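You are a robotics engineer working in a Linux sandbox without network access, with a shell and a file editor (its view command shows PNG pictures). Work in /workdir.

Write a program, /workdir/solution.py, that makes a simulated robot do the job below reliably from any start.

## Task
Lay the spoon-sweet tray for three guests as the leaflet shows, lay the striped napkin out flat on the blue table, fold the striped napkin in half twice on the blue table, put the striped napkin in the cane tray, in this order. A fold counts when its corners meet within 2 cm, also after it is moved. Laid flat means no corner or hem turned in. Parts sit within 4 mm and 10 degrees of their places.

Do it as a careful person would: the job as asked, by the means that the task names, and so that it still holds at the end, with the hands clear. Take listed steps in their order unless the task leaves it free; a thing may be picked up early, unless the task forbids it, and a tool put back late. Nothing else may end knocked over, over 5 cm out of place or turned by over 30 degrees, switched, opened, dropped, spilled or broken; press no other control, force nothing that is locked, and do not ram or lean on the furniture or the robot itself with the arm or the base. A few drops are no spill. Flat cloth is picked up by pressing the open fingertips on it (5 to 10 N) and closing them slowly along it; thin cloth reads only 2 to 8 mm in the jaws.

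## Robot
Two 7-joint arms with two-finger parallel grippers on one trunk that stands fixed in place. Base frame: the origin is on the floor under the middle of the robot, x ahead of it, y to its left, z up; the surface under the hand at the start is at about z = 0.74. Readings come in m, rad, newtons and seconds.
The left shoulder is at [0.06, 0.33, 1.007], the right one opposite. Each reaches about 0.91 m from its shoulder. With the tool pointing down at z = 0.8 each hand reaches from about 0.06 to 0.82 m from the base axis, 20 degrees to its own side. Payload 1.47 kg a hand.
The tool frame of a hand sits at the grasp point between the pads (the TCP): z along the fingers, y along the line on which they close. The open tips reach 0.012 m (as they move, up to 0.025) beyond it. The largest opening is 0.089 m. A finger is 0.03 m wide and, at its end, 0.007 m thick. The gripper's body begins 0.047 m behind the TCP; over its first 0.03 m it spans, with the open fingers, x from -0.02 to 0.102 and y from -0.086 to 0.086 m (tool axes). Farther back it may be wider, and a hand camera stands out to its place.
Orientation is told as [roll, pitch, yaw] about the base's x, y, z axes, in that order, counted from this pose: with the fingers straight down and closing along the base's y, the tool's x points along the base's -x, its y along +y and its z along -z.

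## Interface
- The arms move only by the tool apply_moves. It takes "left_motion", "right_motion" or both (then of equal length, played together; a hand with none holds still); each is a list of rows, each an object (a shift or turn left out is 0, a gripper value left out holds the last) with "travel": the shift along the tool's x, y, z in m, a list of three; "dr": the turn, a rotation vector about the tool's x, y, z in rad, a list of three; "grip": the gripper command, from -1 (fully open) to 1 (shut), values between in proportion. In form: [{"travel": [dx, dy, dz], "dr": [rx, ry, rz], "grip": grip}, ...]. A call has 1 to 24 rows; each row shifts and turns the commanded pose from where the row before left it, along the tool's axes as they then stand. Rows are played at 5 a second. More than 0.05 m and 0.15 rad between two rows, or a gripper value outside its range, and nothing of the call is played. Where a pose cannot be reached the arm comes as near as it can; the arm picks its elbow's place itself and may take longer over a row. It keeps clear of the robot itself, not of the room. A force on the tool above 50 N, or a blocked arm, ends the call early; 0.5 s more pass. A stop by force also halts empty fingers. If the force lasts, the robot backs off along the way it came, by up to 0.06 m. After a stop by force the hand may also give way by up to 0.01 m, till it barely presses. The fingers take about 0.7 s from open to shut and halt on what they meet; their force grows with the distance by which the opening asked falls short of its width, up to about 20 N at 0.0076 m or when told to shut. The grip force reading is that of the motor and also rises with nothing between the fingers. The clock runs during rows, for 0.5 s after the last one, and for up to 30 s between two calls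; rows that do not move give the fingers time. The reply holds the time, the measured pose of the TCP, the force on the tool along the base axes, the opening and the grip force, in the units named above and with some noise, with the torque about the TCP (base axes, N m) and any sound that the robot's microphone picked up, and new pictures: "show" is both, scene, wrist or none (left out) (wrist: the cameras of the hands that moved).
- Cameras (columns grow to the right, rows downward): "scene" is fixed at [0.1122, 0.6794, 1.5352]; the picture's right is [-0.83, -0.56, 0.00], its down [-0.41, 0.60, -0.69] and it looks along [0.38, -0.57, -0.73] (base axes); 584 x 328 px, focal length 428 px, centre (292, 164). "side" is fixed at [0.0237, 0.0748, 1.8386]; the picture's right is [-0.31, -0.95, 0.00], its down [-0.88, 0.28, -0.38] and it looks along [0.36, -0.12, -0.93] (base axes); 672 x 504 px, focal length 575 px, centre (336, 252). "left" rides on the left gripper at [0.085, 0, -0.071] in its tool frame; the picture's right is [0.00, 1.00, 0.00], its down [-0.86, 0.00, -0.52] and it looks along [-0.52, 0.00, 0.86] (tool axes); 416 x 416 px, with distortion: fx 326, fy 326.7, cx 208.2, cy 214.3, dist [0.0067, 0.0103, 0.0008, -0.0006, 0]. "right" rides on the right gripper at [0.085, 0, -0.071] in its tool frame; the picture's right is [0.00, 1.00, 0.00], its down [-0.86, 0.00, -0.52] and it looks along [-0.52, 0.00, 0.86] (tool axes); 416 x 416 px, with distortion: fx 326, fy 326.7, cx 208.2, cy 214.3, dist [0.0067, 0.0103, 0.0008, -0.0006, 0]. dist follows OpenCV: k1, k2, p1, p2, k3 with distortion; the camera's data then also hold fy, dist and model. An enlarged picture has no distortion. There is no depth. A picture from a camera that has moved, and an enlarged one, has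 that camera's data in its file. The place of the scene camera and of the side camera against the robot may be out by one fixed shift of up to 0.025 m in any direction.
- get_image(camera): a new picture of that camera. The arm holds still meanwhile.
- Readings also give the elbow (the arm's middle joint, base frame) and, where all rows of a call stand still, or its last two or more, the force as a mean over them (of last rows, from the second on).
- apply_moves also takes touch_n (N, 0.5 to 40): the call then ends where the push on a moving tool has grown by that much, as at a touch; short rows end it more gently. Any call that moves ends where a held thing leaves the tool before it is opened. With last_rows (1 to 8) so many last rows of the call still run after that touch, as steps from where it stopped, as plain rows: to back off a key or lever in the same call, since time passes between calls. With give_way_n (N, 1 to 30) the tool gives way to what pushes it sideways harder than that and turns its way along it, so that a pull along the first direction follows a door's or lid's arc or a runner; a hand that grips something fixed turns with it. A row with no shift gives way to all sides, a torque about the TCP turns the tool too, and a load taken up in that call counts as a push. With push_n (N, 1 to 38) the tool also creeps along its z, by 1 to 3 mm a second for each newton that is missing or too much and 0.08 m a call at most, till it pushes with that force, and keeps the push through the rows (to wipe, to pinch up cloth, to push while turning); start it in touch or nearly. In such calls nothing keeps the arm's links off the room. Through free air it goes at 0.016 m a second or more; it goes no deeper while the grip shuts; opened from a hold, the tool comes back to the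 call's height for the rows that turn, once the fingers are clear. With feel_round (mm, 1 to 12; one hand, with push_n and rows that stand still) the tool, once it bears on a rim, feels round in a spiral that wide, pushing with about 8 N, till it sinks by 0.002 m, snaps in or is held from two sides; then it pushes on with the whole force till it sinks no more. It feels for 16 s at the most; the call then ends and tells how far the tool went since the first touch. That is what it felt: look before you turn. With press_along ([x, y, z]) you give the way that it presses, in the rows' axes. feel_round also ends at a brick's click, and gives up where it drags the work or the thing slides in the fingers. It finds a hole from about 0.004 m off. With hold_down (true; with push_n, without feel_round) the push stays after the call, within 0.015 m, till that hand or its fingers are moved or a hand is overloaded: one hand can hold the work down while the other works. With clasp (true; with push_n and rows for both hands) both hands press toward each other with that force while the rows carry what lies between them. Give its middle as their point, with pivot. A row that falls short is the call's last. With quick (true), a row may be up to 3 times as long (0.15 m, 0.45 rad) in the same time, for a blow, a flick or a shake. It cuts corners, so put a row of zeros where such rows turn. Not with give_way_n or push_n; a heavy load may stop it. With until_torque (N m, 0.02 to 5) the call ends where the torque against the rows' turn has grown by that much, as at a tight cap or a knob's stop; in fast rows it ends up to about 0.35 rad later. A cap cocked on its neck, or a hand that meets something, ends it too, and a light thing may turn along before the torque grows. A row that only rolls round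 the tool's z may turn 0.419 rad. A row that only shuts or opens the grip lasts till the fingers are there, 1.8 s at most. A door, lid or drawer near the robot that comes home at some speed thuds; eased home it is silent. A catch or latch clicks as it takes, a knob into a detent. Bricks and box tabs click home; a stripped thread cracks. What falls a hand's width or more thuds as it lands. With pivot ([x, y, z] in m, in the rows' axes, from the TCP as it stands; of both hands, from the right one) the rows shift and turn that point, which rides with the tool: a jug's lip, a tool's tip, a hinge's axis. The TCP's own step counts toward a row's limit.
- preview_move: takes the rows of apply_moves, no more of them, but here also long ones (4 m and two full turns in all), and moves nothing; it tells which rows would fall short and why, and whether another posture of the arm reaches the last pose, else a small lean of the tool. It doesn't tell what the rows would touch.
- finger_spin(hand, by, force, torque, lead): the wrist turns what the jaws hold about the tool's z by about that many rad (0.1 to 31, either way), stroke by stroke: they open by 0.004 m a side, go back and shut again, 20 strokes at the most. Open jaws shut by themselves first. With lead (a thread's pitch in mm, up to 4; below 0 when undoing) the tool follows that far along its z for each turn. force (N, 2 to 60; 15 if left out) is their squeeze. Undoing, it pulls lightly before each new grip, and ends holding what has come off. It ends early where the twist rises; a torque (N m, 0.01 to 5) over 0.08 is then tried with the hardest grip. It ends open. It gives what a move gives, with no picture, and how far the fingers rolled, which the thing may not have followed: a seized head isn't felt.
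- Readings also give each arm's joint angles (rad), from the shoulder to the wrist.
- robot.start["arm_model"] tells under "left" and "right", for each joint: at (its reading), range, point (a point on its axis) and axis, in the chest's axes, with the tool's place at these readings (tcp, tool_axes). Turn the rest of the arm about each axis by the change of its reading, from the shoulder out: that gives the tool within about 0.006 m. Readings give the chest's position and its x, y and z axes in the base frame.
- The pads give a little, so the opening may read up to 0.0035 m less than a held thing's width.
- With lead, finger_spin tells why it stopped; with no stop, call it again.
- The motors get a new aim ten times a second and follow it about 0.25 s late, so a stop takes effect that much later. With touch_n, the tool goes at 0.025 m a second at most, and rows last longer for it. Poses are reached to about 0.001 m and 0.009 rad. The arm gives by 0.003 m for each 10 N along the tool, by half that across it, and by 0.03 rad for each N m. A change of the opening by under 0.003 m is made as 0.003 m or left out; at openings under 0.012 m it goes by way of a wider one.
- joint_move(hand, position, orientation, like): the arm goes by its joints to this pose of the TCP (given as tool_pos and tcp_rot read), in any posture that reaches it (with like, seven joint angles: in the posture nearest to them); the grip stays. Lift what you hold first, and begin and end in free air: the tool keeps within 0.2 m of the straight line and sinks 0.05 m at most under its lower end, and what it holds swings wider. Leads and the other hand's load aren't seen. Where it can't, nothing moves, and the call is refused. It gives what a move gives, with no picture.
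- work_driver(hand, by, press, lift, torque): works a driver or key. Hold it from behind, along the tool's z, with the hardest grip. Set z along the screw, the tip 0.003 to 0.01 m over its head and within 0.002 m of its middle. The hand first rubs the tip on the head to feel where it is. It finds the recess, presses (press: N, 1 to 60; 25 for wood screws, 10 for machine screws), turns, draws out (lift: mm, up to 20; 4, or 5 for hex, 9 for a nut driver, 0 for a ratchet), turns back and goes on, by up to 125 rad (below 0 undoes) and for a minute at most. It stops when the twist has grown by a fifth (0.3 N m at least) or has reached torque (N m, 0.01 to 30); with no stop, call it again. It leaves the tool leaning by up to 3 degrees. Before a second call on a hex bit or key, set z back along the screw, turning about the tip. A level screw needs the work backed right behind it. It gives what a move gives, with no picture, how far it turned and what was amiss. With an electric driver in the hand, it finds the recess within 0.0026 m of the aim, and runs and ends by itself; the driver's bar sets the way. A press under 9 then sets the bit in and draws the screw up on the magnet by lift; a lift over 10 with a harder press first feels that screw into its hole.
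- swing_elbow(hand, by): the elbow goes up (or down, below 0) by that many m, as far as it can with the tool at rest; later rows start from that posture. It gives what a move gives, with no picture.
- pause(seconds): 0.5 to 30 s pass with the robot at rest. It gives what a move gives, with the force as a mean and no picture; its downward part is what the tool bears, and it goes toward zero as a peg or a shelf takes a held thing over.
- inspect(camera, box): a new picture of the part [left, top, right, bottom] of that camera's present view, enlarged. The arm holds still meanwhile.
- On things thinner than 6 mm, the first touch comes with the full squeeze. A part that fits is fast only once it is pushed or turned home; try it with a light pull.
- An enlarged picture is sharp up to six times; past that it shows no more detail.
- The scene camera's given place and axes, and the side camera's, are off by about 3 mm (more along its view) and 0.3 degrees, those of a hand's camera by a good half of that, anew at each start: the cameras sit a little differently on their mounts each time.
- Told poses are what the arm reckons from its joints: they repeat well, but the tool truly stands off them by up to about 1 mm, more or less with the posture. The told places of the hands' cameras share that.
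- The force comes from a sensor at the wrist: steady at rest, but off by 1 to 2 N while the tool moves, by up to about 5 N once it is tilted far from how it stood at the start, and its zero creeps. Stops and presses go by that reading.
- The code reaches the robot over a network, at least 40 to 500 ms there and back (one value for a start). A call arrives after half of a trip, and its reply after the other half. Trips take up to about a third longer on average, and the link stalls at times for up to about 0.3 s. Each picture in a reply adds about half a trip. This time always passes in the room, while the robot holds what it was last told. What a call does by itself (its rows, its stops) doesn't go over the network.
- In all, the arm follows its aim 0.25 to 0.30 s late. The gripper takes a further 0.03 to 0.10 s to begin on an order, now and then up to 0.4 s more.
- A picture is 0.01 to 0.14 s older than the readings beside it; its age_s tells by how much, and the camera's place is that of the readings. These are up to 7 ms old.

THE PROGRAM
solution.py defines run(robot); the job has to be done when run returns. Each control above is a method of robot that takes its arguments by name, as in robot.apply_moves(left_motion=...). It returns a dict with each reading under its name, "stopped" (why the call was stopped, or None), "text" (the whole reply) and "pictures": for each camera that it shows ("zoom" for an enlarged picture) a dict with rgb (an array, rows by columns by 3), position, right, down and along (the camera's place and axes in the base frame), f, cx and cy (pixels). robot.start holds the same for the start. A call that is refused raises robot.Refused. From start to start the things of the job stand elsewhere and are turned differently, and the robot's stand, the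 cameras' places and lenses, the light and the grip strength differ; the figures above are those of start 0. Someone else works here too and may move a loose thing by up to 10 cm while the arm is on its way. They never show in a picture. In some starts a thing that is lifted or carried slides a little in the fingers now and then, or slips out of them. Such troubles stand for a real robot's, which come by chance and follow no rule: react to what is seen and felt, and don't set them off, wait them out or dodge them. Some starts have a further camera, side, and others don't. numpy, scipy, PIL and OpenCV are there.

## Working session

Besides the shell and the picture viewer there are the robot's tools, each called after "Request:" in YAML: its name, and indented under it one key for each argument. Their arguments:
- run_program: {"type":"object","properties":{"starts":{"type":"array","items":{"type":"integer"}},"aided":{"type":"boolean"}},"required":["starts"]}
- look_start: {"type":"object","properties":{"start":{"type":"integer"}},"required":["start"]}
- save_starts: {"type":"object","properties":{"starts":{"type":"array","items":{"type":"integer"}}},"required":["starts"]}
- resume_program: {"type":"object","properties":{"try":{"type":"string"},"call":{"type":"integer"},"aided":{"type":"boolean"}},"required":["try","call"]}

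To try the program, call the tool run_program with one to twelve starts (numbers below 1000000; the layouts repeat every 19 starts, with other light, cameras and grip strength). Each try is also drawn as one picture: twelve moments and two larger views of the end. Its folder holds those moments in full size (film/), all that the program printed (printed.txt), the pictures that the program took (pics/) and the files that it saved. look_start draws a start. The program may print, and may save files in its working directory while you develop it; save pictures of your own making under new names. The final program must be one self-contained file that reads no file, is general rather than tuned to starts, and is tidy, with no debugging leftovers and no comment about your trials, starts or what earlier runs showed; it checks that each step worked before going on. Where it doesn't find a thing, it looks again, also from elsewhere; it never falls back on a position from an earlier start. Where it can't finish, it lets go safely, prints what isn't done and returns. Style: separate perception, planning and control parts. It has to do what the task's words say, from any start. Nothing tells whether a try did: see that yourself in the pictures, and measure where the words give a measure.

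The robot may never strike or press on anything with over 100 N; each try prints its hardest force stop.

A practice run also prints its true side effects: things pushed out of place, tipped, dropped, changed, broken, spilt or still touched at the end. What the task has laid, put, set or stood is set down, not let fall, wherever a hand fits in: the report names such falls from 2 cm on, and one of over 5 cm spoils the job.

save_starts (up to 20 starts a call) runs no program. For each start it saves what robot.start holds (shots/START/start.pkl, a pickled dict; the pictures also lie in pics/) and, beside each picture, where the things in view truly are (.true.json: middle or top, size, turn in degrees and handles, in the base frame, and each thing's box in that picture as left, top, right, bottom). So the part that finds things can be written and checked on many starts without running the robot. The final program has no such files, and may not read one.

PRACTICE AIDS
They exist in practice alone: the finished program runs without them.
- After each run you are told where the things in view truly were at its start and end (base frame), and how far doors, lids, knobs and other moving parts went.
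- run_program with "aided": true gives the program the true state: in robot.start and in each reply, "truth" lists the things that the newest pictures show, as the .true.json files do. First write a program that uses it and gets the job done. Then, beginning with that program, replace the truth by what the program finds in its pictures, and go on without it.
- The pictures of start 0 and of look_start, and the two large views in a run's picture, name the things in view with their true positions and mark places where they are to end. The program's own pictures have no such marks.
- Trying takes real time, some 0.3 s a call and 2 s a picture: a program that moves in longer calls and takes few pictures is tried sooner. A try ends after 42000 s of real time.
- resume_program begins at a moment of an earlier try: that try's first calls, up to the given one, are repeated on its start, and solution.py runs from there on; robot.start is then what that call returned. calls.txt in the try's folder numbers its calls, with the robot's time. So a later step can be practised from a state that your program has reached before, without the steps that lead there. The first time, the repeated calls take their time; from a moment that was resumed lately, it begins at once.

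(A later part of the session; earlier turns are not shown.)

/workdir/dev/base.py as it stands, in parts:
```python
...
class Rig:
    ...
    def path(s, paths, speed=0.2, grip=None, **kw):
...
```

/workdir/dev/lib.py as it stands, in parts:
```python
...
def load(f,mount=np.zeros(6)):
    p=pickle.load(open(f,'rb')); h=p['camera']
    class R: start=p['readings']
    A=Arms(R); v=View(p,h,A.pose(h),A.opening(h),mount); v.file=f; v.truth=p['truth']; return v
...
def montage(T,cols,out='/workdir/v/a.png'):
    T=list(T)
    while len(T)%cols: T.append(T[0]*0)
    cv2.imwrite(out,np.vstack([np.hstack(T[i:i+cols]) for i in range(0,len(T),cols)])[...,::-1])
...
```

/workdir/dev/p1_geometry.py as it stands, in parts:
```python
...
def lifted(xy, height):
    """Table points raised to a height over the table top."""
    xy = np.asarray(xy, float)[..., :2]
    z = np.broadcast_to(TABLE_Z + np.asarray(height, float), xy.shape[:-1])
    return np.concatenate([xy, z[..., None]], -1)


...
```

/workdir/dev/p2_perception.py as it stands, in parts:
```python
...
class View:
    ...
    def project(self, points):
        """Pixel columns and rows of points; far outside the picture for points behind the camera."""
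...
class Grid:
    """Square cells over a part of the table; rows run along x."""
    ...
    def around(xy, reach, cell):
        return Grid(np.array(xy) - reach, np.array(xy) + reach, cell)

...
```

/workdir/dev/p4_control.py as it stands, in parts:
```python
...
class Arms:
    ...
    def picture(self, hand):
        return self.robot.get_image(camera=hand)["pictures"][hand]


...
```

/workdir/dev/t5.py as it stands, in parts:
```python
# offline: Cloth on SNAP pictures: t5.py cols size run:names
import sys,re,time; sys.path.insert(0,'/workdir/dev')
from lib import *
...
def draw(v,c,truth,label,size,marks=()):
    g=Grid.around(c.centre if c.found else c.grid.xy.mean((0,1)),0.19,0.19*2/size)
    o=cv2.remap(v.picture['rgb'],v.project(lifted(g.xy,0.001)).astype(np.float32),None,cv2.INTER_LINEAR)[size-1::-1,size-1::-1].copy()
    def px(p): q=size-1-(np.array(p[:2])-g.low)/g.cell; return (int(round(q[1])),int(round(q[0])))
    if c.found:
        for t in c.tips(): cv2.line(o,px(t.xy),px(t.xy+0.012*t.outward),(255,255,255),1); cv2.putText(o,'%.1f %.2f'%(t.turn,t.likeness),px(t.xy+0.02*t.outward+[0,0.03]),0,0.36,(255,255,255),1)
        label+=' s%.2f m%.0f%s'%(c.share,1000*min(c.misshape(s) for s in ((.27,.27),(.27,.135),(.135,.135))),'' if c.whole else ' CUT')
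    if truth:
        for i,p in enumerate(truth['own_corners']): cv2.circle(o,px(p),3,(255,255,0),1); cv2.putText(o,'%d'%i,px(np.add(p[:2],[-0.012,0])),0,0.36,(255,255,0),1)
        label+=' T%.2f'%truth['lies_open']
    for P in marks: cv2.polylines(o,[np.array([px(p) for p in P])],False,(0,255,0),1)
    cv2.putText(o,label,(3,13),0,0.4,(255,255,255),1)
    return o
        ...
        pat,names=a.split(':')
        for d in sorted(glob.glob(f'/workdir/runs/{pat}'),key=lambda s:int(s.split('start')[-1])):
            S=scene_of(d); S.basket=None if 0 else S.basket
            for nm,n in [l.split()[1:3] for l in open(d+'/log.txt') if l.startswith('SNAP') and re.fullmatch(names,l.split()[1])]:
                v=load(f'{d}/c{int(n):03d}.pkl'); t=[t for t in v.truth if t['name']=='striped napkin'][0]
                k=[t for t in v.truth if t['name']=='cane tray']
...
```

```bash
cd /workdir; export OMP_NUM_THREADS=1; cat > dev/t10.py <<'E'
# top views of given pictures: t10.py cols size run:n,n ...
import sys; sys.path.insert(0,'/workdir/dev')
from t5 import *
cols,size=int(sys.argv[1]),int(sys.argv[2]); T=[]
for a in sys.argv[3:]:
    pat,ns=a.split(':'); d=glob.glob(f'/workdir/runs/{pat}')[0]
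    for n in ns.split(','):
        v=load(f'{d}/c{int(n):03d}.pkl'); t=[t for t in v.truth if t['name']=='striped napkin'][0]; C=np.array(t['own_corners'])
        g=Grid.around(t['centre'][:2],0.18,0.36/size)
        o=cv2.remap(v.picture['rgb'],v.project(lifted(g.xy,0.001)).astype(np.float32),None,cv2.INTER_CUBIC)[size-1::-1,size-1::-1].copy()
        for i,p in enumerate(C):
            q=size-1-(p[:2]-g.low)/g.cell; q=(int(round(q[1])),int(round(q[0]))); cv2.circle(o,q,2,(0,255,0),1); cv2.putText(o,'%d:%d'%(i,round((p[2]-.74)*1000)),(q[0]+4,q[1]+12*(i%2)),0,0.36,(0,0,255),1)
        cv2.putText(o,'%s#%s T%.2f'%(d[-3:],n,t['lies_open']),(3,13),0,0.4,(255,255,255),1); T.append(o)
montage(T,cols)
E
python3 dev/t10.py 4 380 '031_start160:382,486,526,543' '031_start164:335,369' '031_start165:620,788' '031_start168:553,709' '031_start169:337,485'
```

```text
(no output)
```

View /workdir/v/a.png

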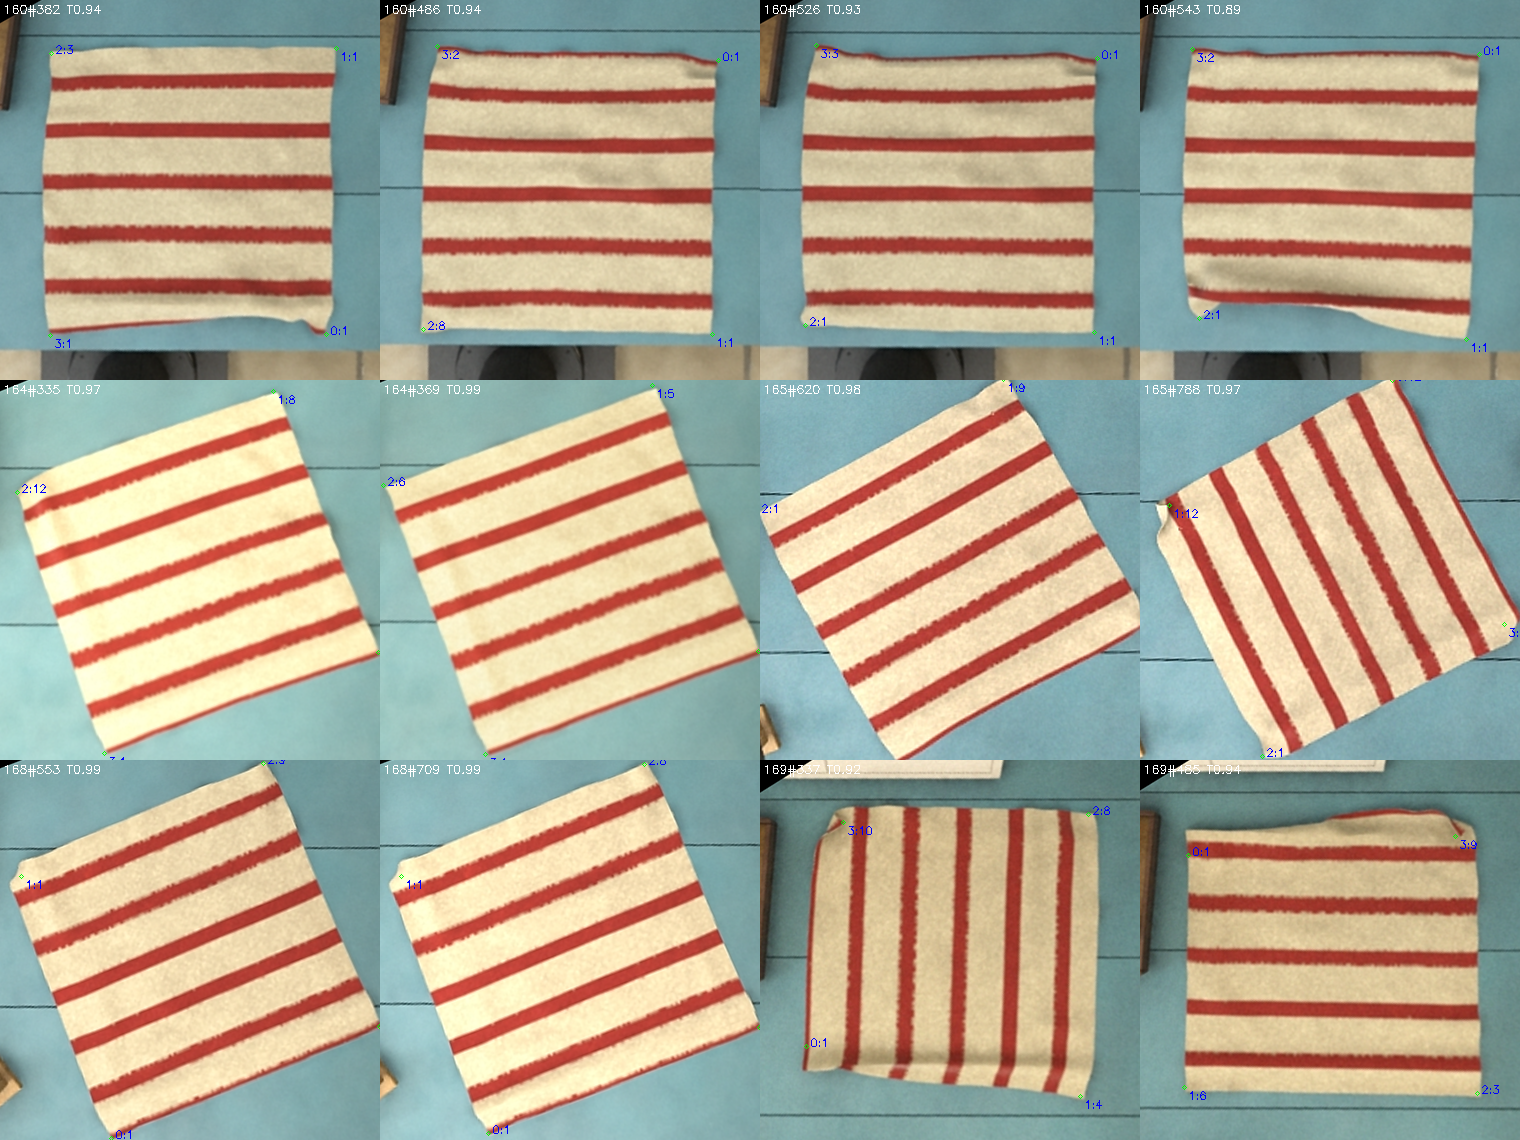

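```bash
cd /workdir; export OMP_NUM_THREADS=1; for s in 161 163 164 166 167 170 171; do echo == $s; grep -E "^(SNAP|FOLD|SETBACK the jaws|PINCH|TUG)" runs/031_start$s/log.txt | awk '/^SNAP/{printf "\n%s s%s T%s |",$3,$5,$11} /^PINCH/{gsub(/[{},:\x27]/,""); printf " %s%s %s%s",substr($2,1,1),$3,substr($4,1,1),($5==""?"":$5)} /^FOLD/{printf " FOLD"} /^TUG/{printf " TUG"} /^SETB/{printf " MISS"}' | tr '\n' ';'; echo; done
```

```text
== 161
 MISS;386 s0.33 T0.31 | TUG r0.0029 0;400 s0.36 T0.35 | r0.0029 l0.0016;420 s0.48 T0.45 | r0.0021 l0.0023;440 s0.50 T0.48 | r0.0029 l0.0023;460 s0.47 T0.46 | r0.0021 l0.0029;479 s0.45 T0.43 | r0.0021 l0.0031;498 s0.44 T0.42 | r0.0023 l0.0088;519 s0.48 T0.46 | r0.0021 l0.0029;539 s0.43 T0.41 | r0.0021 l0.0029;558 s0.42 T0.4 | r0.0021 l0.0029;578 s0.39 T0.38 | r0.0029 l0.0029;598 s0.39 T0.38 | r0.0031 l0.0047;621 s0.46 T0.45 | r0.0039 l0.0044;644 s0.43 T0.42 | r0.0039 l0.0047
== 163
 MISS;317 s0.37 T0.35 | r0.0028 l0.0071;335 s0.70 T0.66 | r0.002 l0.002;354 s0.96 T0.91 | r0.0032 l0.002;374 s1.02 T0.97 | r0.002 l0.0071;392 s0.98 T0.93 | r0.0041 l0.002;412 s1.03 T0.98 | r0.002 l0.002;430 s1.00 T0.95 | r0.002 l0.002;447 s1.04 T0.99 | FOLD r0.002 l0.002;461 s0.53 T0.52 | FOLD r0.002 l0.0024;475 s0.30 T0.28 | r0.0 l0.0 MISS;489 s0.31 T0.3 | r0.0 l0.0015 MISS;508 s0.31 T0.3 | r0.0036 l0.0 MISS;523 s0.30 T0.29 | r0.0041 l0.0 MISS;540 s0.31 T0.3 | r0.0028 l0.0 MISS
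== 164
;289 s0.34 T0.33 | TUG r0.0025 0;300 s0.46 T0.44 | r0.0021 l0.0021;317 s0.86 T0.81 | r0.0021 l0.0021;335 s1.03 T0.97 | r0.0021 l0.0021;352 s1.03 T0.98 | r0.0021 l0.0021;369 s1.04 T0.99 | FOLD r0.0021 l0.0021;384 s0.53 T0.51 | FOLD r0.0021 l0.0025;401 s0.30 T0.29 | r0.0 l0.0021 MISS;415 s0.29 T0.29 | r0.0021 l0.0044;435 s0.26 T0.26 | r0.0 l0.0 MISS;449 s0.27 T0.26 | r0.0 l0.0 MISS;466 s0.27 T0.26 | r0.0 l0.0 MISS;482 s0.27 T0.26 | r0.0 l0.0 MISS;497 s0.27 T0.27 | r0.0 l0.0 MISS
== 166
;324 s0.36 T0.33 | TUG r0.0023 0;335 s0.42 T0.41 | r0.004 l0.002;356 s0.74 T0.71 | r0.002 l0.002;375 s1.02 T0.97 | FOLD r0.0043 l0.002;394 s0.52 T0.5 | r0.0036 l0.004;412 s0.52 T0.5 | r0.0043 l0.004;430 s0.52 T0.5 | r0.004 l0.004;447 s0.52 T0.5 | r0.004 l0.004;464 s0.52 T0.5 | r0.004 l0.0043;482 s0.52 T0.5 | r0.004 l0.004;499 s0.52 T0.5 | r0.0043 l0.004;517 s0.52 T0.5 | r0.0043 l0.004;535 s0.52 T0.5 | r0.004 l0.004;552 s0.52 T0.5 | r0.0036 l0.004
== 167
;378 s0.33 T0.31 | TUG r0.0028 0;392 s0.36 T0.34 | r0.0088 l0.0036;414 s0.50 T0.47 | r0.0024 l0.002;437 s0.91 T0.87 | r0.0024 l0.002;456 s0.92 T0.88 | r0.002 l0.002;476 s1.02 T0.97 | r0.0024 l0.002;496 s1.04 T0.99 | FOLD r0.002 l0.002;510 s0.52 T0.5 | FOLD r0.0032 l0.002;526 s0.27 T0.25 | TUG r0.0032 0;538 s0.26 T0.24 | TUG r0.0084 0;549 s0.25 T0.24 | TUG r0.0032 0;563 s0.29 T0.26 | TUG r0.0024 0;574 s0.26 T0.25 | TUG r0.0044 0;588 s0.26 T0.24 | TUG r0.0016 0
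== 170
 MISS MISS MISS MISS MISS;397 s0.33 T0.3 | r0.002 l0.004;418 s0.43 T0.41 | r0.0027 l0.002;439 s0.45 T0.44 | r0.0032 l0.002;459 s0.45 T0.44 | r0.0027 l0.004;479 s0.42 T0.42 | r0.0025 l0.0025;499 s0.41 T0.4 | r0.0032 l0.0035;519 s0.40 T0.39 | r0.0025 l0.0025;538 s0.34 T0.34 | r0.0027 l0.0027;558 s0.34 T0.33 | r0.002 l0.002;577 s0.70 T0.67 | r0.002 l0.0025;598 s0.96 T0.91 | r0.0025 l0.0088;620 s0.97 T0.92 | r0.002 l0.0025;640 s1.01 T0.96 | r0.002 l0.002;662 s1.03 T0.98 | r0.0025 l0.002
== 171
;348 s0.35 T0.32 | r0.002 l0.0039;369 s0.41 T0.4 | r0.0 l0.0 MISS;385 s0.42 T0.41 | r0.0 l0.002 MISS;401 s0.42 T0.41 | r0.0 l0.002 MISS;418 s0.42 T0.41 | r0.0 l0.002 MISS;434 s0.42 T0.41 | r0.0 l0.002 MISS;450 s0.42 T0.41 | r0.0 l0.002 MISS;466 s0.42 T0.41 | r0.0 l0.002 MISS;482 s0.42 T0.41 | r0.0 l0.002 MISS;499 s0.43 T0.41 | r0.0 l0.002 MISS;515 s0.42 T0.41 | r0.0 l0.002 MISS;531 s0.43 T0.41 | r0.0 l0.002 MISS;547 s0.43 T0.41 | r0.0 l0.002 MISS;563 s0.43 T0.42 | r0.002 l0.002
```

```bash
cd /workdir; export OMP_NUM_THREADS=1; python3 dev/t10.py 5 300 '031_start161:420,479,598,644' '031_start163:475,523' '031_start164:401,449' '031_start167:526,588' '031_start170:418,479,558' '031_start171:369,547'; grep -E -A8 "^SNAP view (449|475|385) " runs/031_start164/log.txt runs/031_start163/log.txt runs/031_start171/log.txt -h | cut -c1-210 | grep -E "EDGE|work_jaws|SNAP"; grep -E "work_jaws" runs/031_start171/log.txt | sed -n 13,18p | cut -c1-230
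```

```text
SNAP view 449 share 0.27 mis [198, 116, 63] T 0.26 [125, 59, 25, 161, 173, 39] z [1 0 1 1]
EDGE Tip(0.331 -0.080 t1.3 l0.95) Tip(0.345 -0.250 t1.4 l0.73) 1.7536 -0.0001
  #454 t886/1356 work_jaws<pinch_up<spread L P(0.3491 -0.0852 h0.0406 y1.65 l-0.00,-0.02) F[-0.2,3.6,0.9] w0.0376 g0 touch
  #455 t886/1357 work_jaws<pinch_up<spread R P(0.3668 -0.2435 h0.0393 y1.65 l-0.00,0.02) F[0.1,-1.4,-0.1] w0.0384 g0 touch
  #456 t889/1363 work_jaws<pinch_up<spread L P(0.3691 -0.0841 h0.0274 y1.65 l0.00,-0.02) F[0.0,2.8,2.5] w0.0000 g0 R P(0.3858 -0.2424 h0.0257 y1.65 l-0.00,0.02) F[0.1,-2.5,2.1] w0.0000 g18
SNAP view 475 share 0.30 mis [137, 133, 38] T 0.28 [15, 12, 33, 49, 20, 45] z [1 4 1 1]
EDGE Tip(0.310 -0.149 t1.4 l0.55) Tip(0.447 -0.179 t1.3 l0.50) 1.5508 -0.0362
EDGE Tip(0.303 -0.298 t1.0 l0.70) Tip(0.436 -0.312 t1.6 l0.44) 1.5077 -0.0597
EDGE Tip(0.447 -0.179 t1.3 l0.50) Tip(0.436 -0.312 t1.6 l0.44) 1.431 -0.0337
EDGE Tip(0.310 -0.149 t1.4 l0.55) Tip(0.303 -0.298 t1.0 l0.70) 1.0589 -0.0228
EDGE Tip(0.278 -0.247 t0.8 l0.16) Tip(0.436 -0.312 t1.6 l0.44) 0.1836 -0.0184
EDGE Tip(0.310 -0.149 t1.4 l0.55) Tip(0.436 -0.312 t1.6 l0.44) -0.2185 0.0023
SNAP view 385 share 0.42 mis [215, 90, 170] T 0.41 [134, 270, 183, 232, 335, 113] z [2 1 1 2]
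EDGE Tip(0.481 -0.247 t0.9 l0.89) Tip(0.460 -0.427 t1.2 l0.55) 1.6568 0.0106
  #391 t718/923 work_jaws<pinch_up<spread L P(0.4555 -0.2499 h0.0259 y1.45 l-0.00,0.00) F[0.0,0.1,0.9] w0.0375 g1 touch
  #392 t720/927 work_jaws<pinch_up<spread R P(0.4334 -0.4208 h0.0274 y1.45 l-0.01,-0.00) F[0.2,0.1,0.9] w0.0375 g0 touch
  #391 t718/923 work_jaws<pinch_up<spread L P(0.4555 -0.2499 h0.0259 y1.45 l-0.00,0.00) F[0.0,0.1,0.9] w0.0375 g1 touch
  #392 t720/927 work_jaws<pinch_up<spread R P(0.4334 -0.4208 h0.0274 y1.45 l-0.01,-0.00) F[0.2,0.1,0.9] w0.0375 g0 touch
  #393 t722/935 work_jaws<pinch_up<spread L P(0.4383 -0.2485 h0.0261 y1.46 l0.00,-0.00) F[1.1,-0.1,4.8] w0.0020 g27 R P(0.4158 -0.4185 h0.0270 y1.46 l-0.00,-0.00) F[0.9,-0.2,6.6] w0.0000 g23
  #394 t723/938 work_jaws<smooth_out<pinch_up L P(0.4373 -0.2479 h0.0262 y1.46 l0.00,-0.00) F[0.7,-0.5,1.3] w0.0020 g28 touch
  #395 t724/942 work_jaws<smooth_out<pinch_up R P(0.4160 -0.4185 h0.0273 y1.46 l-0.00,-0.00) F[0.4,-0.6,1.0] w0.0000 g22 touch
  #396 t726/948 work_jaws<smooth_out<pinch_up L P(0.4558 -0.2502 h0.0257 y1.45 l-0.00,-0.01) F[-0.5,0.2,2.8] w0.0389 g0 R P(0.4348 -0.4206 h0.0273 y1.46 l-0.00,-0.00) F[-0.6,-0.5,2.8] w0.0381 g0
```

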